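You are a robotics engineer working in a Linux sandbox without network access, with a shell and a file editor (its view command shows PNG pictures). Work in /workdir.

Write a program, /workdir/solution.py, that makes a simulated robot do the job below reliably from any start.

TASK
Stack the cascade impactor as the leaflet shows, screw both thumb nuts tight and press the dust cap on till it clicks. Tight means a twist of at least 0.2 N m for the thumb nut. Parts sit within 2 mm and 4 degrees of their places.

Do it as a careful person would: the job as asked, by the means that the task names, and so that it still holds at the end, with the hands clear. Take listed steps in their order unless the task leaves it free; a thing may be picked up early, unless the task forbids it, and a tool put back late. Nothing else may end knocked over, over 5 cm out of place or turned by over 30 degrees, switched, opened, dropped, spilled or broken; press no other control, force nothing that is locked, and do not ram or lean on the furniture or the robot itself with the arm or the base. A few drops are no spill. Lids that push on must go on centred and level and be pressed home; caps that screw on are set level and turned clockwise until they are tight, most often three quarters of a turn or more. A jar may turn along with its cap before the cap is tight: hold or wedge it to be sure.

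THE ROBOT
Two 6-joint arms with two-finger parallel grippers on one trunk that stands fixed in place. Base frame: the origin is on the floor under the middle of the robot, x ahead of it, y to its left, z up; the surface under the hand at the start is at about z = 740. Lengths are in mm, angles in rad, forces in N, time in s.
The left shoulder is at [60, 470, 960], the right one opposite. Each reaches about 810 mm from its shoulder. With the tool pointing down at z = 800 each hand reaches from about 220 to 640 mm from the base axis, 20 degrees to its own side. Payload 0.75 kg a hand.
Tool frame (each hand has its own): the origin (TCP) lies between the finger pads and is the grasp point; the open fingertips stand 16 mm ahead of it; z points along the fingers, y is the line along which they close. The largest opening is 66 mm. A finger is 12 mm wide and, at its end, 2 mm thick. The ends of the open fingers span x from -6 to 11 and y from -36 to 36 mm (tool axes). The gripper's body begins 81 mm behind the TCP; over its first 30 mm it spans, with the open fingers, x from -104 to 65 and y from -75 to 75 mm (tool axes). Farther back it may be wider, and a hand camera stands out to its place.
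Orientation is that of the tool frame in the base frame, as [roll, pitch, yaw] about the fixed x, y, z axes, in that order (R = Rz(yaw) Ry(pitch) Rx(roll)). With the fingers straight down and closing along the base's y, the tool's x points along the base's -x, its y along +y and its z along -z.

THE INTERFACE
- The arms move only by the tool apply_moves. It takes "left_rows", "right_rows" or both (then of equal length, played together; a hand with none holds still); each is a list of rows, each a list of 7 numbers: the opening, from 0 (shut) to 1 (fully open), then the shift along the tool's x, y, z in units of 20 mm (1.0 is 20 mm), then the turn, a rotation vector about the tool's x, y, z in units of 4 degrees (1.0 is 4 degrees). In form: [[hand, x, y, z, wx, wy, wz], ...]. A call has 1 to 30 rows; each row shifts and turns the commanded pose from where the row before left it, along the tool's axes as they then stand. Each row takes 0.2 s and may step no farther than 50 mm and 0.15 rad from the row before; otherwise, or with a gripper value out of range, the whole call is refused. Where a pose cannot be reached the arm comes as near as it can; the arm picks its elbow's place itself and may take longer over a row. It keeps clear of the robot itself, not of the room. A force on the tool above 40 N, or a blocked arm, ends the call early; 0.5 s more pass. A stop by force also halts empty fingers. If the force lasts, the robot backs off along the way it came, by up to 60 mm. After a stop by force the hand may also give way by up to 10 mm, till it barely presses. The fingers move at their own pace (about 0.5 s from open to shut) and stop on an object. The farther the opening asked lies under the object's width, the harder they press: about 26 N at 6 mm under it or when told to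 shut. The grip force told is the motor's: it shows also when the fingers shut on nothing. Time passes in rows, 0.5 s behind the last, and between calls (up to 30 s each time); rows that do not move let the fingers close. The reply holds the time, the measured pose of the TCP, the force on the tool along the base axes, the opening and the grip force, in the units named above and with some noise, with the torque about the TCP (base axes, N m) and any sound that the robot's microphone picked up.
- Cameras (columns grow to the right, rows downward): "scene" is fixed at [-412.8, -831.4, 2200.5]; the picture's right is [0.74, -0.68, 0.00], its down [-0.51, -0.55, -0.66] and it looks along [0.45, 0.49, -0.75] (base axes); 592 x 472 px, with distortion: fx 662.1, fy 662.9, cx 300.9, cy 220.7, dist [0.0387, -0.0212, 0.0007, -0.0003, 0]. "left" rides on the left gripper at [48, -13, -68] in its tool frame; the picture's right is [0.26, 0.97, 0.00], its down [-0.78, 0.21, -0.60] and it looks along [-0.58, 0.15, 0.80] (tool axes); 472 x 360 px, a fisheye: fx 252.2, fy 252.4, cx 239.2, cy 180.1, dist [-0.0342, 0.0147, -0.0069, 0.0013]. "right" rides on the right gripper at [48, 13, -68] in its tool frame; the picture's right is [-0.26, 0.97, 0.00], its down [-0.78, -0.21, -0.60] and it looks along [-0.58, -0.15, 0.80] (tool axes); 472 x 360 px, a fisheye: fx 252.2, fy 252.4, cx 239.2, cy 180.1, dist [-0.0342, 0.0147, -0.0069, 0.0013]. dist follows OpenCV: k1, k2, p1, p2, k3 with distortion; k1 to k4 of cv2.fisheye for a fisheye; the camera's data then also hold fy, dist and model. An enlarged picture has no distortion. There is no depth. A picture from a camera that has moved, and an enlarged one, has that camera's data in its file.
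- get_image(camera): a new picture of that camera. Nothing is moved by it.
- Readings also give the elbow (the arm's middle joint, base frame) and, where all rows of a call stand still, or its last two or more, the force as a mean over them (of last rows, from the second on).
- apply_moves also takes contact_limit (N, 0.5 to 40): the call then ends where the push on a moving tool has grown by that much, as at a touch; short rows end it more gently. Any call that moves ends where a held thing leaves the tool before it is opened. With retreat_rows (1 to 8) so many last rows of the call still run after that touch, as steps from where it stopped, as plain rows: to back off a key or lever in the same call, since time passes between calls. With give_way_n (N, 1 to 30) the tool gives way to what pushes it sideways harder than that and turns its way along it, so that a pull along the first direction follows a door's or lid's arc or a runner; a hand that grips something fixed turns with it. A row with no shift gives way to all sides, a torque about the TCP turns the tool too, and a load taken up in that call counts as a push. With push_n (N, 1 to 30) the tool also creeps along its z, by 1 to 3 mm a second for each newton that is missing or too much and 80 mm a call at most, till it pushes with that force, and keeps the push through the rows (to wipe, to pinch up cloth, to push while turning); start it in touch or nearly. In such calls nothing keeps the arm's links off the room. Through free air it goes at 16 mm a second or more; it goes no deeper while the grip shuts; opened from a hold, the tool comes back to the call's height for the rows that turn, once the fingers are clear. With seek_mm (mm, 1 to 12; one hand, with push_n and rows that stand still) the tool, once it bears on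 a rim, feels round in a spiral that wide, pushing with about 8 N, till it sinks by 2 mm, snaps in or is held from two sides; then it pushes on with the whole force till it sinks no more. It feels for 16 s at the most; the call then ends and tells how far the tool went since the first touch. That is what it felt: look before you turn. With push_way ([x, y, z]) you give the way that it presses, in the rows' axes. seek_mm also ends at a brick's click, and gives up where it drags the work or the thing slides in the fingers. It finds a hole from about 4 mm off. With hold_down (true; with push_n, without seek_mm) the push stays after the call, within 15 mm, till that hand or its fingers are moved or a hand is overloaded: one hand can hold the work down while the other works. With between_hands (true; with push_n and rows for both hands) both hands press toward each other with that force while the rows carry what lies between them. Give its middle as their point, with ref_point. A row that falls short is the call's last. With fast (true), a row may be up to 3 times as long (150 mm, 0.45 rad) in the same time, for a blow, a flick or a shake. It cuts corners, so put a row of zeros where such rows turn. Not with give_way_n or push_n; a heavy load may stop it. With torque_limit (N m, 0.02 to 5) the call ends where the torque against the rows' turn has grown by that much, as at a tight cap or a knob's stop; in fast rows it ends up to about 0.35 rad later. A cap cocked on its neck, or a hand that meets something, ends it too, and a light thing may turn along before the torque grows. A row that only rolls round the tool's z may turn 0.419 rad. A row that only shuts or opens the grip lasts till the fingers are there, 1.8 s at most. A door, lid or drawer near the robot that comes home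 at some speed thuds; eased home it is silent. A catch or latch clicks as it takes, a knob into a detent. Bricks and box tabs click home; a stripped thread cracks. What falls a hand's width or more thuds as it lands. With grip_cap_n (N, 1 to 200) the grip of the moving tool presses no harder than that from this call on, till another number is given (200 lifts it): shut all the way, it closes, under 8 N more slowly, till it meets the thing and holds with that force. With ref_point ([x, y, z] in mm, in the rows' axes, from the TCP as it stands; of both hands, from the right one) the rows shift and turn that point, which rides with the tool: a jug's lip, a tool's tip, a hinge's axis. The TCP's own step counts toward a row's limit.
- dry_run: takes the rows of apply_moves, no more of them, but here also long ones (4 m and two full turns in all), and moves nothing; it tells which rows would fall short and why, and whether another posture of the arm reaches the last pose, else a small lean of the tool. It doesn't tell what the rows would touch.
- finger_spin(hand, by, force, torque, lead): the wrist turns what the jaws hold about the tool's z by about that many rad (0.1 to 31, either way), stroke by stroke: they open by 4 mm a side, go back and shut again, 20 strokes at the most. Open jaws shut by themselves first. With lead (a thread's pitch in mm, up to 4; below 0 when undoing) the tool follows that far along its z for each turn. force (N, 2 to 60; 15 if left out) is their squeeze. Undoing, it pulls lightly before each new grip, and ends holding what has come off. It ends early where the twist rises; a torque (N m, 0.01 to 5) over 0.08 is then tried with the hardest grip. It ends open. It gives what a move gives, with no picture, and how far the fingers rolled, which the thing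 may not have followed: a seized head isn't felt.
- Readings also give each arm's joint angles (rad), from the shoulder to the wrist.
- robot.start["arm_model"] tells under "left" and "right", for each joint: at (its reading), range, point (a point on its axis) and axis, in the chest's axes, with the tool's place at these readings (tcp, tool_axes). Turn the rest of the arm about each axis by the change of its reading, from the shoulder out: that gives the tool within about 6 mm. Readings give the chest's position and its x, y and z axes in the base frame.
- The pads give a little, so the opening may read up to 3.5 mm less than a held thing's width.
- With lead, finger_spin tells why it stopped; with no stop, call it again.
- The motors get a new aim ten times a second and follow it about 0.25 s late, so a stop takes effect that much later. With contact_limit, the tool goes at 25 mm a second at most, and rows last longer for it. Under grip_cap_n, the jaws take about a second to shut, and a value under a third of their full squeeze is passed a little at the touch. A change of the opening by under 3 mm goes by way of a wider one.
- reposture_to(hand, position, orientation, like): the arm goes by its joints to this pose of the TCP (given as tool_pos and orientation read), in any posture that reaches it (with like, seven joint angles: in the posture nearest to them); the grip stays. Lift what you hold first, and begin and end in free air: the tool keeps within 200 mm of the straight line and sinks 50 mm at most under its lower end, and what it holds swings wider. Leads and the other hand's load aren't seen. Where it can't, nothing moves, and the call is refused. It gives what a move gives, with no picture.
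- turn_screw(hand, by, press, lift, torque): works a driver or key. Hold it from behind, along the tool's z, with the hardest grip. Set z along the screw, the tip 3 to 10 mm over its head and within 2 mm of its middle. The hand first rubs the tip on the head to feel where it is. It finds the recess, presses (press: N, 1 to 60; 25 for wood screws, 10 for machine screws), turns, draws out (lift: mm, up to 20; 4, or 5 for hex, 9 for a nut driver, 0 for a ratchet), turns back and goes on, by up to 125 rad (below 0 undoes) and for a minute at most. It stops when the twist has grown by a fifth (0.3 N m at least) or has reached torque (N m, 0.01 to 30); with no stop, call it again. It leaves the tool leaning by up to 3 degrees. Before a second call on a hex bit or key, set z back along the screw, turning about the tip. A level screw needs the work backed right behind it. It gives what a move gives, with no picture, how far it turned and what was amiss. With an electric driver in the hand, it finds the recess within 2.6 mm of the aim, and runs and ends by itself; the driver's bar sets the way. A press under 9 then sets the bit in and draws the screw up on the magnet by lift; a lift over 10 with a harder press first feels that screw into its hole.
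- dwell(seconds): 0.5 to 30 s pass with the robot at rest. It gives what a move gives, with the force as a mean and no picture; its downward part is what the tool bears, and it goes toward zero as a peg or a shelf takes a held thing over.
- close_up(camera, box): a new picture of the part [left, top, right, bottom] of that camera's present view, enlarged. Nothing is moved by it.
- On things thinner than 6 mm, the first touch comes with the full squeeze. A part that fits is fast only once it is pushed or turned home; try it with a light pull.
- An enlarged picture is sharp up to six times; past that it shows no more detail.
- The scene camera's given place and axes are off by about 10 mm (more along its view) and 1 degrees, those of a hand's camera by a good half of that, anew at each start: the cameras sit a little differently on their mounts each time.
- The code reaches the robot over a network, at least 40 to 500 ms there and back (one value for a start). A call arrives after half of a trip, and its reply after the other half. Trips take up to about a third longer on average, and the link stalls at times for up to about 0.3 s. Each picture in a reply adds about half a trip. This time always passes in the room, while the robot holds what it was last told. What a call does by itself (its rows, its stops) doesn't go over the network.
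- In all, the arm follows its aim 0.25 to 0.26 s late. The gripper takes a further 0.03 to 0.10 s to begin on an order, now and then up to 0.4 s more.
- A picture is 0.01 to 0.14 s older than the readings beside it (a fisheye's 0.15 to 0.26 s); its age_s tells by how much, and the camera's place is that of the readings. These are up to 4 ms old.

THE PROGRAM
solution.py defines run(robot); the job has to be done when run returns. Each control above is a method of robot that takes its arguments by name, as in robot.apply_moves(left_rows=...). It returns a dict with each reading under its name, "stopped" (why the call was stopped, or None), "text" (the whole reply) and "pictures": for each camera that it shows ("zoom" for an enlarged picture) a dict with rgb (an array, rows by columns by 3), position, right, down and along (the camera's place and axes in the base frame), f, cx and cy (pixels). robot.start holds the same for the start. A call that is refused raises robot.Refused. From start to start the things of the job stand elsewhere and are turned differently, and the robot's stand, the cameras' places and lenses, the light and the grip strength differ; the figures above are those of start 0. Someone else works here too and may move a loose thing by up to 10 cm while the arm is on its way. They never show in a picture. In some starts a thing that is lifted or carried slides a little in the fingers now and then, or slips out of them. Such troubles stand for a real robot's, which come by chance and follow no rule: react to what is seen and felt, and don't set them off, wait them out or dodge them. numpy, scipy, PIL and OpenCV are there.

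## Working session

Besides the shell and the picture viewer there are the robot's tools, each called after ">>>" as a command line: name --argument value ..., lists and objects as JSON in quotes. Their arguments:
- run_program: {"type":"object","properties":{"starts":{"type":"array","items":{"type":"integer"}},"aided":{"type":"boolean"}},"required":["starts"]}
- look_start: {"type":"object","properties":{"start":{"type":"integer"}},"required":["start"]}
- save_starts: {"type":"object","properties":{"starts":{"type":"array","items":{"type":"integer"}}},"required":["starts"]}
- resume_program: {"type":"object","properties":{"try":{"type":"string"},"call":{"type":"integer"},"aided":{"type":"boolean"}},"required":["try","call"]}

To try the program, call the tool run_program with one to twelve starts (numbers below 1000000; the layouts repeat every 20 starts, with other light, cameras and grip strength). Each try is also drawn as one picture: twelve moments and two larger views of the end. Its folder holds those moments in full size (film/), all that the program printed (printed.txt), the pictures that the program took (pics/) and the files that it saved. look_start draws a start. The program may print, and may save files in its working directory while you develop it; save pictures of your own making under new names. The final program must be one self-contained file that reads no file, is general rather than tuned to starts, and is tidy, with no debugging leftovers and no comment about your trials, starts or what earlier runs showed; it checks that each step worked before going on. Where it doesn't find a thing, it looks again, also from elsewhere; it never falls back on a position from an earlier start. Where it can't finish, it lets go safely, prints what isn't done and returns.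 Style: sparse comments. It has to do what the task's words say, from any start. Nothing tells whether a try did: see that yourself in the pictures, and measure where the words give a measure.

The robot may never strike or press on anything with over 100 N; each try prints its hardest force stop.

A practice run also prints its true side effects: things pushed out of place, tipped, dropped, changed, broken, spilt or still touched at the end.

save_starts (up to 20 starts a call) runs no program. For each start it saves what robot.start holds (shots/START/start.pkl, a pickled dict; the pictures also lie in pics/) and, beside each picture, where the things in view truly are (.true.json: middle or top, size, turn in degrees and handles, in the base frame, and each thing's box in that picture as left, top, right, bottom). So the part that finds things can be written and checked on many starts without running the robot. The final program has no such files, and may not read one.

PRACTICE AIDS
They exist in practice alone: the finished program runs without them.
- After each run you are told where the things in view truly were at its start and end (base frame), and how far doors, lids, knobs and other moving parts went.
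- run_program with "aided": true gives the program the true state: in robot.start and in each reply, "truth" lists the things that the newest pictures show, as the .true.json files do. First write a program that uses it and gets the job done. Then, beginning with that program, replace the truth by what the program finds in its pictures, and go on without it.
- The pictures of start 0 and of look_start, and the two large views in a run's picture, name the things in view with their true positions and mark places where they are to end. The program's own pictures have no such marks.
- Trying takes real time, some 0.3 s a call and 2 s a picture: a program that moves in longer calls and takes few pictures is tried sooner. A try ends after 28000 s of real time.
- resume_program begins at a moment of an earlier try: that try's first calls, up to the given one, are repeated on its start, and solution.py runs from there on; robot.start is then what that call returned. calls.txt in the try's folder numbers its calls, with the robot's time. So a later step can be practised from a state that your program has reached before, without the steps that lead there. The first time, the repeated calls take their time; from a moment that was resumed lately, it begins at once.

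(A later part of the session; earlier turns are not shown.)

```bash
cd /workdir && cat src/g_*.py
```

```text
from f_colour import *
import itertools
from harness import note  # dev

# Per arm: joint offsets, sag under weight, the root's pose, the hand's pose, and what is left over nearby.
ARM_ERRORS = np.r_[[0.05] * 6, [0.003, 0.006, 0.015, 0.015], [5.0] * 3, [0.012] * 3, [1.0] * 3, [0.006] * 3,
                   [0.5] * 3, [0.002] * 3]
LEFT_OVER = slice(22, 28)
RIGID, PLAY, ASKEW = spread(0.1, 0.001), spread((0.6, 0.6, 0.3), (0.005, 0.005, 0.012)), spread((0.4, 0.4, 1.5), 0.07)


def weight_torques(side, q):
    axes, points = joint_axes(side, q)
    loads = ((7.8, 0.3 * points[1] + 0.7 * points[2], 2), (7.4, (points[2] + points[3]) / 2, 3),
             (7.8, points[3] + 80 * axes[5], 6))
    torques = np.zeros(6)
    for weight, place, joints in loads:
        lever = place - points[:joints]
        torques[:joints] += weight * (axes[:joints, 1] * lever[:, 0] - axes[:joints, 0] * lever[:, 1]) / 1000
    return torques


def camera_mount(side):
    s = 1 if side == 'right' else -1
    axes = [[-0.256 * s, -0.7757, -0.577], [0.9667, -0.2053 * s, -0.1528 * s], [0, -0.5967, 0.8024]]
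    return frame(rot(rotvec(axes)), [47.7, 12.65 * s, -68.3])


def grounded(fit, view):
    """A fit slid along its line of sight onto the table."""
    eye, point = view.pose[:3, 3], fit.pose[:3, 3]
    return fit._replace(pose=frame(fit.pose[:3, :3], eye + (point - eye) * (TABLE - eye[2]) / (point[2] - eye[2])))


class Thing:
    def __init__(self, name, slot):
        self.name, self.slot = name, slot
        self.known, self.doubtful = False, False
        self.loose, self.built_in = True, False
        self.waist = (KINDS[name].tip_height + 5) * UP
        self.lay(0.0)

    def lay(self, tip, floor=0.0):
        """Takes the part to lie tipped about y and this high above the table, with its waist over its origin."""
        kind = KINDS[self.name]
        self.tip, self.floor, self.lie = tip, floor, np.eye(4)
        self.fallen, self.sideways = bool(tip or floor), np.sin(tip) > 0.01
        if self.fallen:
            waist = rot_y(tip) @ self.waist
            rise = floor - Placed(kind.solids, frame(rot_y(tip))).fixed[:, 2].min()
            self.lie = frame(rot_y(tip), (-waist[0], 0, rise))
            solid = Placed(kind.solids, self.lie)
            kind = kind._replace(solids=[solid], radius=np.hypot(*solid.fixed[:, :2].T).max(),
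                                 height=solid.fixed[:, 2].max(), tip_height=max(waist[2] + rise - 5, floor + 2))
        self.kind, self.solids = kind, list(kind.solids)

    def yaws(self, step):
        span = 360 if self.sideways else 180 if self.name == 'yoke bar' else step
        return np.radians(np.arange(0, span, step))

    def turns(self):
        """Orientations that it may have after a fall."""
        if self.name == 'yoke bar':
            return [rot_z(yaw) @ rot_y(tip) for yaw in np.radians(range(0, 180, 4)) for tip in (-0.3, -0.15, 0, 0.15, 0.3)]
        return [rot_z(yaw) @ rot_y(tip) for tip in np.radians(range(0, 181, 15))
                for yaw in np.linspace(0, 2 * np.pi, int(24 * np.sin(tip)) + 1, endpoint=False)]


class World:
    """A Kalman filter over both arms' errors and the places of the things on the table."""

    def __init__(self):
        n = len(ARM_ERRORS)
        self.arm_slot = {'left': slice(0, n), 'right': slice(n, 2 * n)}
        names = [name for name, kind in KINDS.items() for _ in range(kind.count)]
        self.things = [Thing(name, slice(2 * n + 3 * k, 2 * n + 3 * k + 3)) for k, name in enumerate(names)]
        self.base = self.named('base')[0]
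        self.rigid, self.rings, self.yoke = list(self.base.solids), [], []
        self.mount = {side: camera_mount(side) for side in SHOULDER}
        self.x = np.zeros(2 * n + 3 * len(names))
        self.leaflet, self.plans = None, []
        self.loosen()

    def named(self, name):
        return [t for t in self.things if t.name == name]

    def on_table(self):
        return [t for t in self.things if t.known and t.loose]

    def build_in(self, part, place):
        placed = Placed(part.solids, frame(None, place))
        {'thumb nut': self.rigid, 'yoke bar': self.yoke}.get(part.name, self.rings).append(placed)
        self.base.solids.append(placed)
        part.built_in = True

    def room(self, thing, P):
        """How far these points are from all other things."""
        others = [distance(t.solids, apply(inv(self.pose(t)), P)) for t in self.on_table() if t is not thing]
        return np.min(others, 0, initial=np.inf)

    def loosen(self):
        self.P = np.diag(np.square(np.r_[ARM_ERRORS, ARM_ERRORS, [30, 30, 0.2] * len(self.things)]))
        self.last_q = {}

    def put(self, thing, T, doubt):
        k = thing.slot
        self.x[k], self.P[k], self.P[:, k] = (*T[:2, 3], np.arctan2(T[1, 0], T[0, 0])), 0, 0
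        self.P[k, k] = np.diag(np.square([doubt, doubt, doubt / 100]))
        thing.known = True

    def unsettle(self, thing, doubt):
        self.P[thing.slot, thing.slot] += np.diag(np.square([doubt, doubt, doubt / 100]))

    def pose(self, thing):
        x, y, yaw = self.x[thing.slot]
        return frame(rot_z(yaw), (x, y, TABLE))

    def ends(self, side, e):
        root = frame(None, SHOULDER[side]) @ frame(rot(e[13:16]), e[10:13]) @ frame(None, -SHOULDER[side])
        return root, frame(rot(e[19:22]), e[16:19])

    def bend(self, side, q, e):
        return e[:6] + np.r_[0, e[6:10], 0] * weight_torques(side, q)

    def tool(self, side, q, e=None):
        """The tool's true pose at these joint readings."""
        e = self.x[self.arm_slot[side]] if e is None else e
        root, hand = self.ends(side, e)
        return nudge(root @ forward(side, q + self.bend(side, q, e)) @ hand, e[LEFT_OVER])

    def camera(self, view):
        return self.tool(view.side, view.q) @ self.mount[view.side]

    def joints(self, side, T, near=None, margin=0.02):
        """The joint readings at which the tool truly has this pose."""
        e = self.x[self.arm_slot[side]]
        root, hand = self.ends(side, e)
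        true = inverse(side, inv(root) @ nudge(T, -e[LEFT_OVER]) @ inv(hand), near)
        if true is None:
            return None
        q = true - self.bend(side, true - e[:6], e)
        straight = np.arctan2(UPPER_ARM[0], UPPER_ARM[2])
        free = np.all(q > Q_LOW + margin) and np.all(q < Q_HIGH - margin)
        return q if free and min(q[2], true[2]) > straight + 0.1 + 2 * margin else None

    def enter(self, view):
        """Lets the left-over error fade with the way travelled since this arm's last picture."""
        side = view.side
        keep = np.exp(-np.linalg.norm(view.q - self.last_q.get(side, view.q + 9)) / 0.7)
        k = np.arange(len(self.x))[self.arm_slot[side]][LEFT_OVER]
        self.x[k] *= keep
        self.P[k] *= keep
        self.P[:, k] *= keep
        self.P[k, k] += (1.06 - keep**2) * ARM_ERRORS[LEFT_OVER] ** 2
        self.last_q[side] = view.q
        e = self.x[self.arm_slot[side]]
        T = self.tool(side, view.q)
        view.sway = np.stack([difference(self.tool(side, view.q, e + d), T) / d.sum()
                              for d in np.diag(ARM_ERRORS / 100)], 1)
        view.pose = T @ self.mount[side]

    def sensitivity(self, view, thing):
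        """How the thing's seeming pose in this picture depends on the state."""
        lever = self.pose(thing)[:3, 3] - (view.pose @ inv(self.mount[view.side]))[:3, 3]
        A = np.zeros((6, len(self.x)))
        A[:, self.arm_slot[view.side]] = -np.r_[view.sway[:3] + np.cross(view.sway[3:].T, lever).T, view.sway[3:]]
        A[[0, 1, 5], thing.slot] = np.eye(3)
        return A

    def block(self, view, thing, solids):
        """Tells the picture what may stand between its camera and these solids of a thing."""
        eye, goal = view.pose[:3, 3], self.pose(thing)[:3, 3]
        line = np.linspace(eye, goal, 15)
        rest = [s for s in thing.solids if s not in solids]
        view.blockers = view.carried + [(rest, inv(view.pose) @ self.pose(thing))] * bool(rest)
        for other in self.on_table():
            T = self.pose(other)
            low = line[line[:, 2] < TABLE + other.kind.height + 5]
            if other is not thing and np.linalg.norm(T[:2, 3] - eye[:2]) < np.linalg.norm((goal - eye)[:2]) + 30 and \
                    np.linalg.norm(low[:, :2] - T[:2, 3], axis=1).min() < other.kind.radius + thing.kind.radius:
                view.blockers.append((other.solids, inv(view.pose) @ T))

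    def measure(self, view, thing, start=None, solids=None):
        """Fits a thing, or some of its solids, where it is expected or at `start`."""
        T, solids = self.pose(thing), solids or thing.solids
        self.block(view, thing, solids)
        A = self.sensitivity(view, thing)
        slack = A @ self.P @ A.T + spread(0.4, 0.004) + ASKEW * thing.fallen
        far = np.linalg.norm(T[:3, 3] - view.pose[:3, 3])
        if start is None:
            doubt = np.sqrt(np.linalg.eigvalsh(slack[:3, :3])[-1])
            start = T
            if doubt * view.f[0] / far > 0.8 and thing is not self.base:
                start = view.search(solids, T, int(np.clip(3 * doubt * view.f[0] / far, 3, 16)))[1]
        widths = (4, 3, 2, 1.5, 1, 1) if thing is self.base else (2.5, 1.5, 1, 1)
        return view.fit(solids, start, 2 * slack, T, widths)

    def absorb(self, view, thing, fit, floor=spread(0.15, 0.01)):
        """Takes a fit into the filter, unless it is poor or contradicts what is known."""
        if fit.match < 0.4 or (fit.points < 45 if thing is self.base else fit.shown < 0.5):
            return False
        A, floor = self.sensitivity(view, thing), floor + ASKEW * thing.fallen
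        sight = fit.pose[:3, 3] - view.pose[:3, 3]
        floor[:3, :3] += (np.outer(sight, sight) * (0.35 / thing.kind.radius) ** 2 + 0.2**2 * np.eye(3)) * (sight @ sight) / view.f[0] ** 2
        temper = np.linalg.inv(np.eye(6) + fit.information @ floor)
        H = temper @ fit.information
        b = H @ difference(fit.pose, self.pose(thing)) + temper @ fit.slope
        C = A @ self.P @ A.T
        S = np.linalg.inv(np.eye(6) + H @ C)
        if (S @ b) @ (C + floor) @ (S @ b) > 40:
            return False
        gain = self.P @ A.T @ S
        self.x += gain @ b
        self.P -= gain @ H @ A @ self.P
        self.P = (self.P + self.P.T) / 2
        view.pose = self.camera(view)
        return True

    def confirm(self, view, thing):
        fit = self.measure(view, thing)
        if thing is not self.base:
            return self.absorb(view, thing, fit)
        # The parts on the base have play, so each group of them is fitted by itself.
        seen = inv(view.pose) @ fit.pose
        return any([self.absorb(view, thing, self.measure(view, thing, view.pose @ seen, solids), floor)
                    for solids, floor in ((self.rings, PLAY), (self.yoke, PLAY), (self.rigid, RIGID)) if solids])

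    def candidates(self, view, plan, thing, slabs=()):
        """Fits of such a thing wherever the picture shows one standing on the table, best first."""
        view.blockers, is_base, fits = view.carried, thing is self.base, []
        if is_base:
            guesses = [[T @ frame(rot_z(turn)) for turn in (-0.04, 0, 0.04)] for T in slabs]
        elif thing.name == 'yoke bar':
            guesses = [[frame(rot_z(yaw), (*p, TABLE))] for p, yaw in plan.bars()]
        else:
            guesses = [[frame(None, (*p, TABLE))] for p in plan.spots(thing.kind.zones)]
        for group in guesses:
            outline = thing.solids[:2]
            reach = int(8 * view.f[0] / np.linalg.norm(group[0][:3, 3] - view.pose[:3, 3]))
            T = max((view.search(outline, T, reach, (0.96, 1.0, 1.04)) for T in group), key=lambda found: found[0])[1]
            fit = view.fit(outline, T, spread(8.0, (0.02, 0.02, 0.1)))
            if is_base:
                fit = view.fit(thing.solids, fit.pose, spread(8.0, (0.02, 0.02, 0.1)), widths=(4, 3, 2, 1.5, 1, 1))
            if fit.match > 0.42 and fit.shown > 0.6:
                fits.append(fit)
        return sorted(fits, key=lambda fit: -fit.match)

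    def anchor(self, view):
        """Ties a picture to the parts that are alone in their colour."""
        self.enter(view)
        plan, to_camera = Plan(view), inv(view.pose)
        found = [(thing, self.candidates(view, plan, thing)) for thing in self.things if thing.name in LANDMARKS]
        for thing, fits in sorted((f for f in found if f[1]), key=lambda f: -f[1][0].match):
            T = view.pose @ to_camera @ fits[0].pose
            was_known = thing.known
            if not was_known:
                self.put(thing, T, 30.0)
            thing.known = self.absorb(view, thing, self.measure(view, thing, T)) or was_known

    def locate(self, views, things):
        """Puts each thing where most of these pictures show one of its kind that is not yet accounted for."""
        for view in views:
            view.pose = self.camera(view)
        plans = self.plans = [Plan(view) for view in views]
        sightings = {}
        yaws = self.x[self.base.slot][2] + np.radians(np.arange(-90, 90, 3))
        slabs = list(itertools.islice(bare_patches(plans, slab_template, yaws), 3))
        for thing in things:
            thing.known = False
        for thing in things:
            if thing.name not in sightings:
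                sightings[thing.name] = [grounded(fit, view) for view, plan in zip(views, plans)
                                         for fit in self.candidates(view, plan, thing, slabs)]
            fits = [f for f in sightings[thing.name] if self.room(thing, f.pose[:3, 3] + 7 * UP) > 5]
            groups = [[g for g in fits if np.linalg.norm(g.pose[:2, 3] - f.pose[:2, 3]) < 12] for f in fits]
            if groups:
                best = max(groups, key=lambda group: sum(f.match**3 for f in group))
                self.put(thing, max(best, key=lambda f: f.match**6 * f.information[0, 0]).pose, 5.0)

    def traces(self, thing):
        """Points where a fallen part may be: where it was located, and where the last tour showed its colours."""
        colours = ' '.join(zone[0] for zone in thing.kind.zones if zone[0] != 'mat').split()
        votes = sum(p.colour[c] * 1.0 for p in self.plans for c in colours) / sum(p.seen + 0.2 for p in self.plans)
        size = thing.kind.radius / CELL
        score = cv2.GaussianBlur(votes**2, (0, 0), 0.6 * size) - 1.5 * cv2.GaussianBlur(votes**2, (0, 0), 1.6 * size)
        points = [self.pose(thing)[:3, 3] + 15 * UP] * bool(thing.known)
        for _ in range(12):
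            peak = np.r_[GRID[np.unravel_index(score.argmax(), score.shape)], TABLE + 15]
            score[np.linalg.norm(GRID - peak[:2], axis=-1) < thing.kind.radius + 10] = -np.inf
            others = [self.pose(t)[:3, 3] for t in self.on_table()]
            points += [peak] * all(np.linalg.norm((peak - other)[:2]) > 12 for other in others)
        return points[:3]

    def examine(self, views, thing, point):
        """Finds from close pictures how a part lies near a point; tells whether it is there."""
        thing.lay(0.0)
        self.put(thing, frame(None, point), 5.0)
        solids = [Placed(thing.solids, frame(None, -thing.waist))]
        for view in views:
            view.pose = self.camera(view)
            self.block(view, thing, thing.solids)
        point = search_jointly(views, solids, thing.turns(), point, 22)[0][:3, 3]
        fits = [fit_jointly(views, solids, T) for T in search_jointly(views, solids, thing.turns(), point, 11)[:16]]
        match, T = max(fits, key=lambda fit: fit[0])
        note('examine', thing.name, T[:3, 3], [(round(np.degrees(np.arccos(min(P[2, 2], 1)))), round(np.degrees(np.arctan2(P[1, 2], P[0, 2]))), round(float(m), 2)) for m, P in sorted(fits, key=lambda f: -f[0])])  # dev
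        thing.known = match > 0.42 and self.room(thing, apply(T, solids[0].fixed)).max() > 4
        if thing.known:
            ahead = unit((T[:3, 0] * np.copysign(1, -T[2, 0]) if thing.name == 'yoke bar' else T[:3, 2]) * [1, 1, 0])
            tip, floor = np.arctan2(ahead @ T[:3, 2], T[2, 2]), apply(T, solids[0].fixed)[:, 2].min() - TABLE
            level = np.sin(tip) < 0.04 + 1.5 / thing.kind.radius
            thing.lay(np.pi * (tip > 1) if level else tip, floor * (floor > 4))
            self.put(thing, frame(rot_z(np.arctan2(ahead[1], ahead[0])), T[:3, 3]), 2.0)
            thing.doubtful = False
        return thing.known

    def survey(self, views):
        for view in views:
            self.anchor(view)
        self.locate(views, self.things)
        self.leaflet = next(bare_patches(self.plans, leaflet_template, np.radians(np.arange(-10, 11, 2))))
        self.loosen()
        for view in views:
            self.update(view)

    def review(self, views):
        """Finds anew the base and what these pictures do not show standing in its place."""
        for thing in self.things:
            self.unsettle(thing, 1.0)
            if thing.fallen or thing.doubtful:
                thing.lay(0.0)
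                thing.known, thing.doubtful = False, True
        base_known, self.base.known = self.base.known, False
        seen = [thing for view in views for thing in self.update(view)]
        lost = [thing for thing in self.things if thing.loose and seen.count(thing) < 2]
        note('review', [(t.name, seen.count(t)) for t in self.things if t.loose], 'lost', [t.name for t in lost])  # dev
        self.locate(views, lost)
        found = []
        for view, thing in itertools.product(views, lost):
            thing.known = thing.known or thing in seen or (thing is self.base and base_known)
            if thing.known:
                self.enter(view)
                found += [thing] * self.confirm(view, thing)
        note('found', [(t.name, t.known, found.count(t), self.x[t.slot] * [1, 1, 57.3]) for t in lost])  # dev

    def update(self, view, first=()):
        """Refines the state on the nearest things in a picture; gives those that it shows where expected."""
        self.enter(view)
        far = {t: np.linalg.norm(self.pose(t)[:3, 3] - view.pose[:3, 3]) for t in self.on_table()}
        near = sorted((t for t in far if far[t] < 460 and not t.doubtful), key=lambda t: (t not in first, far[t]))
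        return [t for t in near if self.confirm(view, t)]

    def find_mount(self, views):
        """Where the camera truly sits on the hand, from the outline of the open fingers."""
        nominal, fits = camera_mount(views[0].side), []
        for view in views:
            view.pose, fingers = nominal, [Fingers(view.gap)]
            T = view.search(fingers, np.eye(4), 45, np.arange(0.84, 1.19, 0.02))[1]
            fits.append(view.fit(fingers, T, spread(5.0, 0.006), np.eye(4)))
        best = max(f.match for f in fits)
        shift = np.median([difference(f.pose, np.eye(4)) for f in fits if f.match >= 0.9 * best], 0)
        self.mount[views[0].side] = inv(nudge(np.eye(4), shift)) @ nominal

    def mask_fingers(self, view):
        to_camera, gap = inv(self.mount[view.side]), view.gap
        view.blockers = view.carried = [([SolidFingers(gap)], to_camera)]
        covered = np.zeros((view.h, view.w), np.uint8)
        for side in (-1, 1):
            rings = Fingers(gap).sections(side)
            rings = np.concatenate([rings, (rings + rings[:, [1, 3, 0, 2]]) / 2], 1)
            for pair in zip(rings, rings[1:]):
                uv = view.project(apply(to_camera, np.vstack(pair)))
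                cv2.fillConvexPoly(covered, cv2.convexHull(np.clip(uv, -3000, 3000).astype(np.int32)), 1)
        view.uncovered = 1 - cv2.dilate(covered, np.ones((7, 7), np.uint8))
```

```bash
cd /workdir && cat src/h_*.py src/i_*.py
```

```text
from g_world import *
from contextlib import suppress

FULL_GAP = 66.0
COMPLIANCE = np.array([3, 2.7, 2.6, 15, 15, 30]) / 1000
# Per joint, in mrad: a fixed part, and a part for each N m of weight that it bears.
SAG = np.array([[0, 2.5, 0, 0, 0, 0], [0, 2.25, 2.47, 13, 6, 0]])
FRICTION = np.array([[2.7, 3.3, 5.3, 2.3, 2.7, 2.9], [0, 1.49, 0.42, 0, 0, 0]])
ROW_SHIFT, ROW_TURN = 20.0, np.radians(4)


class Setback(Exception):
    """A step did not go as planned."""


def joint_distance(a, b):
    """Roughly how far the hand's parts move between two postures, in mm."""
    return max(np.linalg.norm((b - a) * [500, 450, 350, 200, 250, 150]), 0.1)


class Arm:
    """Moves one arm by joint readings, allowing for its sag and friction."""

    def __init__(self, side, robot, world):
        self.side, self.robot, self.world = side, robot, world
        self.opening = FULL_GAP
        self.trim, self.drag = np.zeros(6), np.zeros(6)
        self.way = np.zeros(6)
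        self.load, self.grip = None, None
        self.clicked = False
        self.outward = np.sign(SHOULDER[side][1])
        self.signs = np.array([-1, 1, 1, -1, 1, -1]) if side == 'left' else np.ones(6)
        self.rest = inverse(side, frame(leaning(-0.6 * self.outward, -0.2), (300, 420 * self.outward, 1010)))
        self.read(robot.start)
        self.aim = self.q.copy()

    def read(self, reply):
        side = self.side
        told = frame(Rotation.from_euler('xyz', reply[side + '_orientation']).as_matrix(), reply[side + '_tool_pos'])
        coarse = np.array(reply[side + '_joint angles'])[[0, 1, 3, 4, 5, 6]] * self.signs
        fine = inverse(side, told, coarse, -0.1)
        self.q = coarse if fine is None or np.abs(fine - coarse).max() > 0.02 else fine
        self.gap = reply[side + '_finger_gap']
        self.force, self.torque = np.array(reply[side + '_ft_force']), np.array(reply[side + '_ft_torque'])
        heard = str(reply.get('heard'))
        self.clicked = (self.clicked or 'snap' in heard or 'click' in heard) and 'pop' not in heard

    @property
    def pose(self):
        return self.world.tool(self.side, self.q)

    def aim_for(self, q, way=0):
        """The aim at which the joints come to q, moving this way (-1 to 1) against their friction."""
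        weight = weight_torques(self.side, q)
        sag = (SAG[0] + SAG[1] * weight) / 1000
        friction = (FRICTION[0] + FRICTION[1] * weight) / 1000
        return q + self.trim + way * (self.drag + friction) - sag

    def play(self, aims=(), rest=2):
        rows, hand = [], float(np.clip(self.opening / FULL_GAP, 0, 1))
        for aim in aims:
            stride = difference(forward(self.side, aim), forward(self.side, self.aim))
            parts = int(max(np.linalg.norm(stride[:3]) / 45, np.linalg.norm(stride[3:]) / 0.135)) + 1
            for q in np.linspace(self.aim, aim, parts + 1)[1:]:
                step = inv(forward(self.side, self.aim)) @ forward(self.side, q)
                rows.append(np.r_[hand, step[:3, 3] / ROW_SHIFT, rotvec(step[:3, :3]) / ROW_TURN].tolist())
                self.aim = q
        rows += [[hand] + [0.0] * 6] * rest
        for k in range(0, len(rows), 30):
            reply = self.robot.apply_moves(**{self.side + '_rows': rows[k:k + 30]})
            self.read(reply)
            if reply['stopped']:
                self.aim = self.q
                raise Setback(f"{self.side} arm: {reply['stopped']}")

    def reposture(self, aim):
        T = forward(self.side, aim)
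        self.read(self.robot.reposture_to(hand=self.side, position=T[:3, 3].tolist(),
                                          orientation=Rotation.from_matrix(T[:3, :3]).as_euler('xyz').tolist(),
                                          like=np.insert(aim * self.signs, 2, 0.0).tolist()))
        self.aim = aim

    def resync(self):
        """Commands the present aim outright, which undoes the drift that many rows add up to."""
        with suppress(self.robot.Refused):
            self.reposture(self.aim)
            self.trim = self.trim / 2

    def lead(self, route, rest=0):
        """Passes through joint readings, leading each joint against its friction."""
        ways = np.clip(np.gradient([self.q, *route], axis=0)[1:] / 0.0003, -1, 1)
        aims = [self.aim_for(q, way) for q, way in zip(route, ways)]
        self.play([*aims, aims[-1], self.aim_for(route[-1])], rest)

    def follow(self, waypoints, step=25.0):
        """Travels through joint waypoints, easing in and out."""
        route = np.array([self.q, *waypoints])
        marks = np.cumsum([0] + [joint_distance(a, b) for a, b in zip(route, route[1:])])
        count = int(marks[-1] / step) + 3
        speed = np.minimum(np.minimum(np.arange(count), np.arange(count)[::-1]) + 0.5, 3)
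        run = np.cumsum(speed) / speed.sum() * marks[-1]
        self.lead(np.stack([np.interp(run, marks, joint) for joint in route.T], 1), rest=1)

    def joints(self, T, near=None):
        q = self.world.joints(self.side, T, self.q if near is None else near, 0.0)
        if q is None:
            raise Setback(f'{self.side} arm cannot reach {np.round(T[:3, 3])}')
        return q

    def glide(self, T, step=5.0):
        """Goes slowly along a straight line to a pose."""
        here = self.pose
        change = difference(T, here)
        turn = np.linalg.norm(change[3:])
        count = int(max(np.linalg.norm(change[:3]) / step, turn / 0.05)) + 2
        route = [self.joints(nudge(here, change * t)) for t in np.sin(np.linspace(0, np.pi / 2, count + 1))]
        way = self.joints(nudge(here, change * np.repeat([1, turn > 0.02], 3))) - self.q
        self.way = way = np.clip(way / 0.0007, -1, 1)
        aims = [self.aim_for(q, way) for q in route[1:]]
        self.play([self.aim_for(route[0], way / 2), *aims, aims[-1], self.aim_for(route[-1])], rest=0)

    def sweep(self, poses):
        route = [self.q]
        for T in poses:
            route.append(self.joints(T, route[-1]))
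        self.lead(route[1:])

    def strain(self, T, before):
        """Steps on from the last pose to this one and keeps pushing; only the wrist's roll is left to trail."""
        q = self.joints(T)
        way = np.clip((q - self.joints(before)) / 0.0003, -0.85, 0.85) * [1, 1, 1, 1, 1, 0]
        self.play([self.aim_for(q, way)], rest=0)

    def settle(self, T, within=0.5, tries=5):
        """Corrects what friction has left of the way to a pose."""
        for _ in range(tries):
            miss = difference(T, self.pose)
            turn = np.linalg.norm(miss[3:])
            if np.linalg.norm(miss[:3] / within) < 1 and turn < 0.02:
                return True
            short = np.clip(self.joints(nudge(self.pose, miss * np.repeat([1, 0.4], 3))) - self.q, -0.008, 0.008)
            self.trim = np.clip(0.9 * self.trim + 0.25 * short, -0.008, 0.008)
            self.drag = np.clip(0.9 * self.drag + 0.15 * short * self.way, -0.002, 0.003)
            self.glide(T)
        return False

    def press(self, q, point, force):
        """Loads the soft joints so that the hand, staying at q, pushes straight down at this point."""
        axes, points = joint_axes(self.side, q)
        torques = (np.cross(point - points, -force * UP) * axes).sum(1) / 1000
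        self.play(np.linspace(self.aim, self.aim_for(q) + COMPLIANCE * torques, 4)[1:], rest=0)

    def look(self):
        view = EdgeView(self.robot.get_image(camera=self.side)['pictures'][self.side])
        view.side, view.q, view.gap = self.side, self.q, self.gap
        return view
from h_arm import *
import itertools

STAND_FRONT, STAND_TOP, WALL_BEHIND_LEAFLET = 178.0, 840.0, 120.0
LEAST_WRIST_BEND = 0.24


def prism(outline, y_from, y_to, spacing=11.0):
    """Points over a body with this (x, z) outline."""
    outline = np.array(outline, float)
    rim = np.vstack([np.linspace(a, b, int(np.linalg.norm(b - a) / spacing) + 1, endpoint=False)
                     for a, b in zip(outline, np.roll(outline, -1, 0))])
    ys = np.linspace(y_from, y_to, int((y_to - y_from) / spacing) + 2)
    return np.array([(x, y, z) for x, z in rim for y in ys] +
                    [(x, y, z) for x, z in (rim[::2] + rim.mean(0)) / 2 for y in (y_from, y_to)])


def hand_body(side):
    y = 15 if side == 'right' else -15
    return np.vstack([prism([(-20, -70), (20, -70), (20, -100), (-20, -100)], -76, 76),
                      prism([(42, -77), (55, -67), (70, -86), (55, -98), (25, -110)], y - 11, y + 11),
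                      prism([(-20, -90), (-105, -97), (-118, -119), (-80, -142), (-25, -125)], -29, 29),
                      prism([(-28, -110), (28, -110), (28, -225), (-28, -225)], -30, 30, 20)])


def finger_points(gap):
    sections = np.concatenate([Fingers(gap).sections(side) for side in (-1, 1)], 1)
    return np.vstack([sections, (sections[1:] + sections[:-1]) / 2]).reshape(-1, 3)


def outline_points(solids):
    return np.vstack([s.fixed[::4, :3] for s in solids])


class Planner:
    """Keeps one arm, and what it holds, clear of the room."""

    def __init__(self, arm):
        self.arm, self.world = arm, arm.world
        self.body = hand_body(arm.side)

    def cloud(self, gap, load=None, grip=None):
        held = [apply(grip, outline_points(load.solids))] if load else []
        return np.vstack([self.body, finger_points(gap), *held])

    def reach(self, T, margin=0.03):
        q = self.world.joints(self.arm.side, T, margin=margin)
        return q if q is not None and q[4] > LEAST_WRIST_BEND + 3 * margin else None

    def clearance(self, postures, cloud, ignore=(), table=True):
        world, side = self.world, self.arm.side
        P, girth = [], []
        for q in postures:
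            T = world.tool(side, q)
            P += [apply(T, cloud), np.linspace(apply(T, (0, 0, -HAND_LENGTH)), elbow_of(side, q), 12)]
            girth += [np.zeros(len(cloud)), np.full(12, 45.0)]
        P, girth = np.vstack(P), np.concatenate(girth)
        x, y, z = apply(inv(world.leaflet), P).T
        face = z * np.sin(LEAFLET_LEAN) - x * np.cos(LEAFLET_LEAN)
        gaps = [beyond(face - 8, np.abs(y) - LEAFLET_HALF_WIDTH - 12, z - LEAFLET_HEIGHT, x - 120) - girth,
                beyond(P[:, 0] - STAND_FRONT, P[:, 2] - STAND_TOP) - girth,
                world.leaflet[0, 3] + WALL_BEHIND_LEAFLET - P[:, 0] - girth]
        if table:
            gaps.append(P[:, 2] - TABLE - girth)
        for thing in world.on_table():
            T = world.pose(thing)
            near = P[:, 2] - girth < TABLE + thing.kind.height + 70
            near &= np.hypot(P[:, 0] - T[0, 3], P[:, 1] - T[1, 3]) - girth < thing.kind.radius + 30
            if thing not in ignore and near.any():
                gaps.append(distance(thing.solids, apply(inv(T), P[near])) - girth[near])
        return min(g.min() for g in gaps)

    def route(self, goal, margin=14.0, detours=()):
        """Joint waypoints to the goal by the shortest way that stays clear."""
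        arm = self.arm
        cloud = self.cloud(max(arm.gap, arm.opening), arm.load, arm.grip)
        nodes = [arm.q, goal, arm.rest]
        for q in (arm.q, goal, (arm.q + goal) / 2):
            T = self.world.tool(arm.side, q)
            inward = unit((SHOULDER[arm.side] - T[:3, 3]) * [1, 1, 0])
            shifts = (0, 90 * inward, -70 * T[:3, 2] * [1, 1, 0], *detours)
            for rise, shift in itertools.product((0, 35, 80, 150, 230), shifts):
                via = self.reach(frame(T[:3, :3], T[:3, 3] + rise * UP + shift))
                if via is not None and self.clearance([via], cloud) > margin:
                    nodes.append(via)
        ends = [min(self.clearance([q], cloud) - 2, margin) for q in nodes[:2]]
        length = np.array([[joint_distance(a, b) for b in nodes] for a in nodes])
        slack = {}

        def spare(i, j):
            if (i, j) not in slack:
                wanted = min([margin] + [ends[k] for k in (i, j) if k < 2])
                slack[i, j] = self.clearance(np.linspace(nodes[i], nodes[j], int(length[i, j] / 12) + 2), cloud) - wanted
            return slack[i, j]

        paths = [(0, *vias, 1) for n in range(3) for vias in itertools.permutations(range(2, len(nodes)), n)]
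        for path in sorted(paths, key=lambda p: sum(length[leg] + 10 for leg in zip(p, p[1:]))):
            if all(spare(*leg) >= 0 for leg in zip(path, path[1:])):
                return [nodes[k] for k in path[1:]]
        if not detours:
            return self.route(goal, 9.0, [35 * rot_z(a)[:, 0] for a in np.radians(range(0, 360, 60))])
        raise Setback(f'no free way for the {arm.side} arm')
```

```bash
cd /workdir && cat src/j_*.py
```

```text
from i_plan import *
from harness import note  # dev

PAD = np.array([3.7, 0.0, 10.0])
SNUG, TIGHT = 0.18, 0.22
PUSH_GAP = 46.0
Grasp = namedtuple('Grasp', 'cost hand heading lean q roll', defaults=[0.0])


def wide(kind):
    return min(kind.width + 16, FULL_GAP)


def grip_pose(kind, place, heading, lean, roll=0.0):
    R = rot(roll * rot_z(heading)[:3, 0]) @ leaning(heading, lean)
    lowest = min((R @ (x, 0, FINGERTIP))[2] for x in FINGER[0, 1:3])
    height = max(kind.tip_height, 1 + wide(kind) / 2 * abs(roll))
    return frame(R, place + np.r_[-(R @ PAD)[:2], height - lowest])


def push_pose(base, heading, lean):
    """The tool pose at which the fingertips meet the side of the base's slab."""
    R, way = leaning(heading, lean), rot_z(heading)[:, 0]
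    half = SLAB.half[np.abs(way @ base[:3, :2]).argmax()]
    return frame(R, base[:3, 3] - half * way + 10 * UP - R @ (FINGER[0, 1], 0, FINGERTIP))


def backed(T, back, up):
    """A tool pose drawn back against its heading, and raised."""
    return frame(T[:3, :3], T[:3, 3] - back * unit(np.cross(T[:3, 1], UP)) + up * UP)


def hover(T, scale=1.0):
    return backed(T, 60 * scale * max(-T[2, 0], 0), 42 * scale * -T[2, 2])


def tilt(T):
    return np.arccos(np.clip(T[2, 2], -1, 1))


def yaw_of(T):
    return np.arctan2(T[1, 0], T[0, 0])


def heading_of(T):
    return np.arctan2(-T[0, 1], T[1, 1])


def cheapest(options):
    return sorted((o for o in options if o.cost < np.inf), key=lambda o: o.cost)


class Hand(Planner):
    """One arm with its camera: looks, picks and sets down."""

    view, lean = None, 0.0
    goal, shunned = None, ()

    def look(self, *first):
        arm, world = self.arm, self.world
        view = self.view = arm.look()
        world.mask_fingers(view)
        if arm.load:
            seen = self.between_fingers(arm.load, arm.grip)
            arm.grip = arm.grip if seen is None else seen
            view.carried.append((arm.load.solids, inv(world.mount[arm.side]) @ arm.grip))
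        before = arm.pose  # dev
        seen = world.update(view, first)
        note('look', arm.side, [t.name for t in first if t not in seen], len(seen), difference(arm.pose, before) * [1, 1, 1, 1e3, 1e3, 1e3], view=view, hand=self)  # dev
        return all(t in seen for t in first)

    def between_fingers(self, thing, expected):
        """Where the last picture shows a thing in the tool's frame, though it may have slid or pivoted; else None."""
        view, solids = self.view, thing.solids
        view.pose, view.blockers = self.world.mount[view.side], view.carried[:1]
        pivots = [frame(rot_y(a), PAD) @ frame(None, -PAD) @ expected for a in np.radians(np.arange(-30, 31, 3))]
        starts = sorted((view.search(solids, T, 16, (0.94, 0.97, 1.0, 1.03, 1.06)) for T in pivots), key=lambda s: -s[0])
        fits = [view.fit(solids, T, spread(1.3, 0.04), widths=(3, 2, 1.5, 1, 1))
                for T in (expected, starts[0][1], starts[1][1])]
        fit = max(fits, key=lambda f: f.match + 0.02 * (f is fits[0]) - 0.01 * np.linalg.norm((f.pose - expected)[:3, 3]))
        note('load', [round(float(f.match), 2) for f in fits], difference(fit.pose, expected) * [1, 1, 1, 57.3, 57.3, 57.3], self.arm.gap)  # dev
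        return fit.pose if fit.match > 0.3 else None

    def travel(self, T):
        goal = self.goal = self.reach(T, 0.0)
        if goal is None:
            raise Setback(f'{self.arm.side} arm cannot reach {np.round(T[:3, 3])}')
        self.arm.follow(self.route(goal), 18.0 if self.arm.load else 28.0)

    def park(self):
        self.goal = None
        if joint_distance(self.arm.q, self.arm.rest) > 30:
            self.arm.follow(self.route(self.arm.rest), 28.0)

    def rate(self, poses, cloud, ignore=(), least=3.0, margin=0.03):
        """What it costs to pass through these poses (infinite if out of reach or too tight), and the first posture."""
        postures = [self.reach(T, margin) for T in poses]
        if any(q is None for q in postures):
            return np.inf, None
        room = [self.clearance([q], cloud, ignore, table=False) for q in (*postures, (postures[0] + postures[1]) / 2)]
        if min(room) < least:
            return np.inf, None
        strain = max(0.2 * abs(q[3]) + 0.1 * abs(q[5]) + 3 * max(0.7 - q[4], 0) + 3 * max(0.9 - q[2], 0)
                     + 25 * max(0.68 - q[2], 0) + 2 * max(q[2] - 2.4, 0) for q in postures)
        failed = sum(2.5 * np.exp(-(joint_distance(q, postures[0]) / 90) ** 2) for q in self.shunned)
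        return np.sum(6 / np.minimum(room, 20) - 0.3) + strain + failed, postures[0]

    def grasps(self, thing, T, lean, rolls=(0,)):
        """Ways to take or leave a thing that stands on the table at this pose."""
        cloud, found = self.cloud(wide(thing.kind)), []
        for turn, skew in itertools.product(np.radians(range(0, 360, 180 if thing.name == 'yoke bar' else 10)), rolls):
            across = np.sin(turn) - np.clip(np.sin(turn), -0.35, 0.35)
            heading, roll = yaw_of(T) + turn, skew + np.arctan(np.tan(thing.tip) * across)
            if abs(roll) < 0.35:
                G = grip_pose(thing.kind, T[:3, 3], heading, lean, roll)
                cost, q = self.rate([hover(G, 1.3), G, backed(G, 0, 36)], cloud, [thing], 4.0)
                cost += 30 * abs(roll) + 10 * abs(np.sin(turn) * np.sin(thing.tip))
                found.append(Grasp(cost, self, heading, lean, q, roll))
        return cheapest(found)

    def pick(self, thing, grasp):
        arm, world = self.arm, self.world

        def goal():
            return grip_pose(thing.kind, world.pose(thing)[:3, 3], grasp.heading, grasp.lean, grasp.roll)

        arm.opening, self.lean = wide(thing.kind), grasp.lean
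        self.travel(hover(goal(), 1.3))
        world.unsettle(thing, 1.5)
        if not self.look(thing):
            raise Setback(f'the {thing.name} is not where it was')
        arm.glide(backed(goal(), 0, 4), 7.0)
        if not self.look(thing):
            raise Setback(f'the {thing.name} is not between the fingers')
        arm.glide(goal())
        arm.settle(goal(), np.array([1.0, 1.0, 0.7]), 3)
        note('at grip', difference(arm.pose, goal()) * [1, 1, 1, 1e3, 1e3, 1e3])  # dev
        self.close_on(thing, world.pose(thing))
        arm.glide(backed(arm.pose, 0, 36), 7.0)
        self.look()

    def squeeze(self, thing):
        self.arm.opening = thing.kind.width - 10
        self.arm.play()
        if not -5 < self.arm.gap - thing.kind.width < 2:
            raise Setback(f'the fingers missed the {thing.name}')

    def loosen(self, thing, room=9.0):
        self.arm.opening = thing.kind.width + room
        self.arm.play()

    def turn(self, nut, poses, warily):
        """One stroke on a nut; tells whether it met resistance."""
        self.squeeze(nut)
        for part in np.array_split(poses, len(poses) // 3 if warily else 1):
            self.arm.sweep(part)
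            note('turned', self.arm.force, self.arm.torque * 100)  # dev
            if warily and self.arm.torque[2] > SNUG:
                return True
        return False

    def wring(self, nut, poses):
        """Turns in small steps, at first empty to feel the wrist's own friction; gives the twist reached beyond that."""
        arm, felt = self.arm, []
        for before, T in zip(poses, poses[1:]):
            if len(felt) == 2:
                self.squeeze(nut)
            arm.strain(T, before)
            note('strain', difference(arm.pose, T)[:3], arm.gap)  # dev
            felt.append(arm.torque[2])
            twist = np.mean(np.sort(felt)[-2:]) - max(np.mean(felt[:2]), 0.03)
            if twist > TIGHT + 0.1 and len(felt) > 5:
                break
        note('wring', np.array(felt) * 100)  # dev
        return twist

    def close_on(self, thing, T):
        arm = self.arm
        self.squeeze(thing)
        arm.load, arm.grip = thing, inv(arm.pose) @ T @ thing.lie
        thing.loose, thing.doubtful = False, True
        thing.lay(0.0)
        arm.grip[:3, :3] = rot(np.cross(arm.grip[:3, 2], arm.grip[:3, 2] * [1, 0, 1])) @ arm.grip[:3, :3]
        arm.grip[1, 3] = 0

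    def carrying(self, T, grasp):
        """The tool pose that brings the load upright to this pose."""
        R, grip = leaning(grasp.heading, grasp.lean), self.arm.grip
        for _ in range(2):
            R = rot(np.cross(R @ grip[:3, 2], UP)) @ R
        if self.arm.load.name == 'yoke bar':
            x, y, _ = T[:3, :3].T @ R @ grip[:3, 0]
            R = rot_z(-np.arctan(y / x)) @ R
        return frame(R, T[:3, 3] - R @ grip[:3, 3])

    def release(self):
        thing, self.arm.load = self.arm.load, None
        self.loosen(thing, 0.5)
        self.loosen(thing, 4.0)

    def set_down(self, put, spot):
        arm, thing = self.arm, self.arm.load

        def goal():
            R = leaning(put.heading, put.lean)
            T = frame(R) @ arm.grip
            lowest = apply(T, outline_points(thing.solids))[:, 2].min()
            pressed = 1 + thing.kind.radius * abs(np.sin(2 * tilt(T))) / 4
            G = frame(R, spot[:3, 3] - np.r_[apply(T, thing.waist)[:2], lowest + pressed])
            return backed(G, 0, max(grip_pose(thing.kind, spot[:3, 3], put.heading, put.lean)[2, 3] - 2 - G[2, 3], 0))

        self.travel(backed(goal(), 0, 36))
        self.look()
        arm.glide(goal())
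        self.world.put(thing, arm.pose @ arm.grip @ frame(None, thing.waist), 3.0)
        thing.loose, thing.doubtful = True, put.lean != self.lean or tilt(arm.pose @ arm.grip) > 0.4
        self.release()
        arm.opening = wide(thing.kind)
        arm.glide(hover(arm.pose, 1.3), 7.0)
        thing.doubtful = not self.look(thing)

    def shove(self, push, far):
        """Slides the base over the table with both fingertips."""
        arm, world, base = self.arm, self.world, self.world.base
        arm.opening = PUSH_GAP
        self.travel(backed(push_pose(world.pose(base), push.heading, push.lean), 30, 40))
        if not self.look(base):
            raise Setback('the base is not where it was')
        G, way = push_pose(world.pose(base), push.heading, push.lean), rot_z(push.heading)[:, 0]
        arm.settle(backed(G, 10, 0), np.array([3.0, 3.0, 1.0]))
        try:
            arm.glide(backed(G, -0.7 * far, 0), 2.0)
            lag = 0.7 * far - difference(arm.pose, G)[:3] @ way
            note('shove', difference(arm.pose, G)[:3], arm.force)  # dev
            arm.glide(backed(G, -far - min(lag, 12), 0), 2.0)
            note('shove', difference(arm.pose, G)[:3], arm.force)  # dev
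        finally:
            world.put(base, frame(None, max(difference(arm.pose, G)[:3] @ way, 0) * way) @ world.pose(base), 3.0)
        arm.glide(backed(arm.pose, 12, 3))
        arm.glide(backed(arm.pose, 18, 37), 7.0)
        if not self.look(base):
            raise Setback('the base is not where it was pushed')

    def back_out(self):
        """Lets go of anything but a load, and rises clear of the work."""
        arm = self.arm
        arm.play()
        if arm.load and arm.gap < arm.load.kind.width - 6:
            arm.load = None
        if not arm.load and arm.gap > arm.opening + 3:
            arm.opening = arm.gap + 6
            arm.play()
        if joint_distance(arm.q, arm.rest) > 60:
            for rise in (45, 30, 15):
                if self.reach(backed(arm.pose, 0, rise), 0.0) is not None:
                    arm.glide(backed(arm.pose, 0, rise), 4.0)
                    break
```

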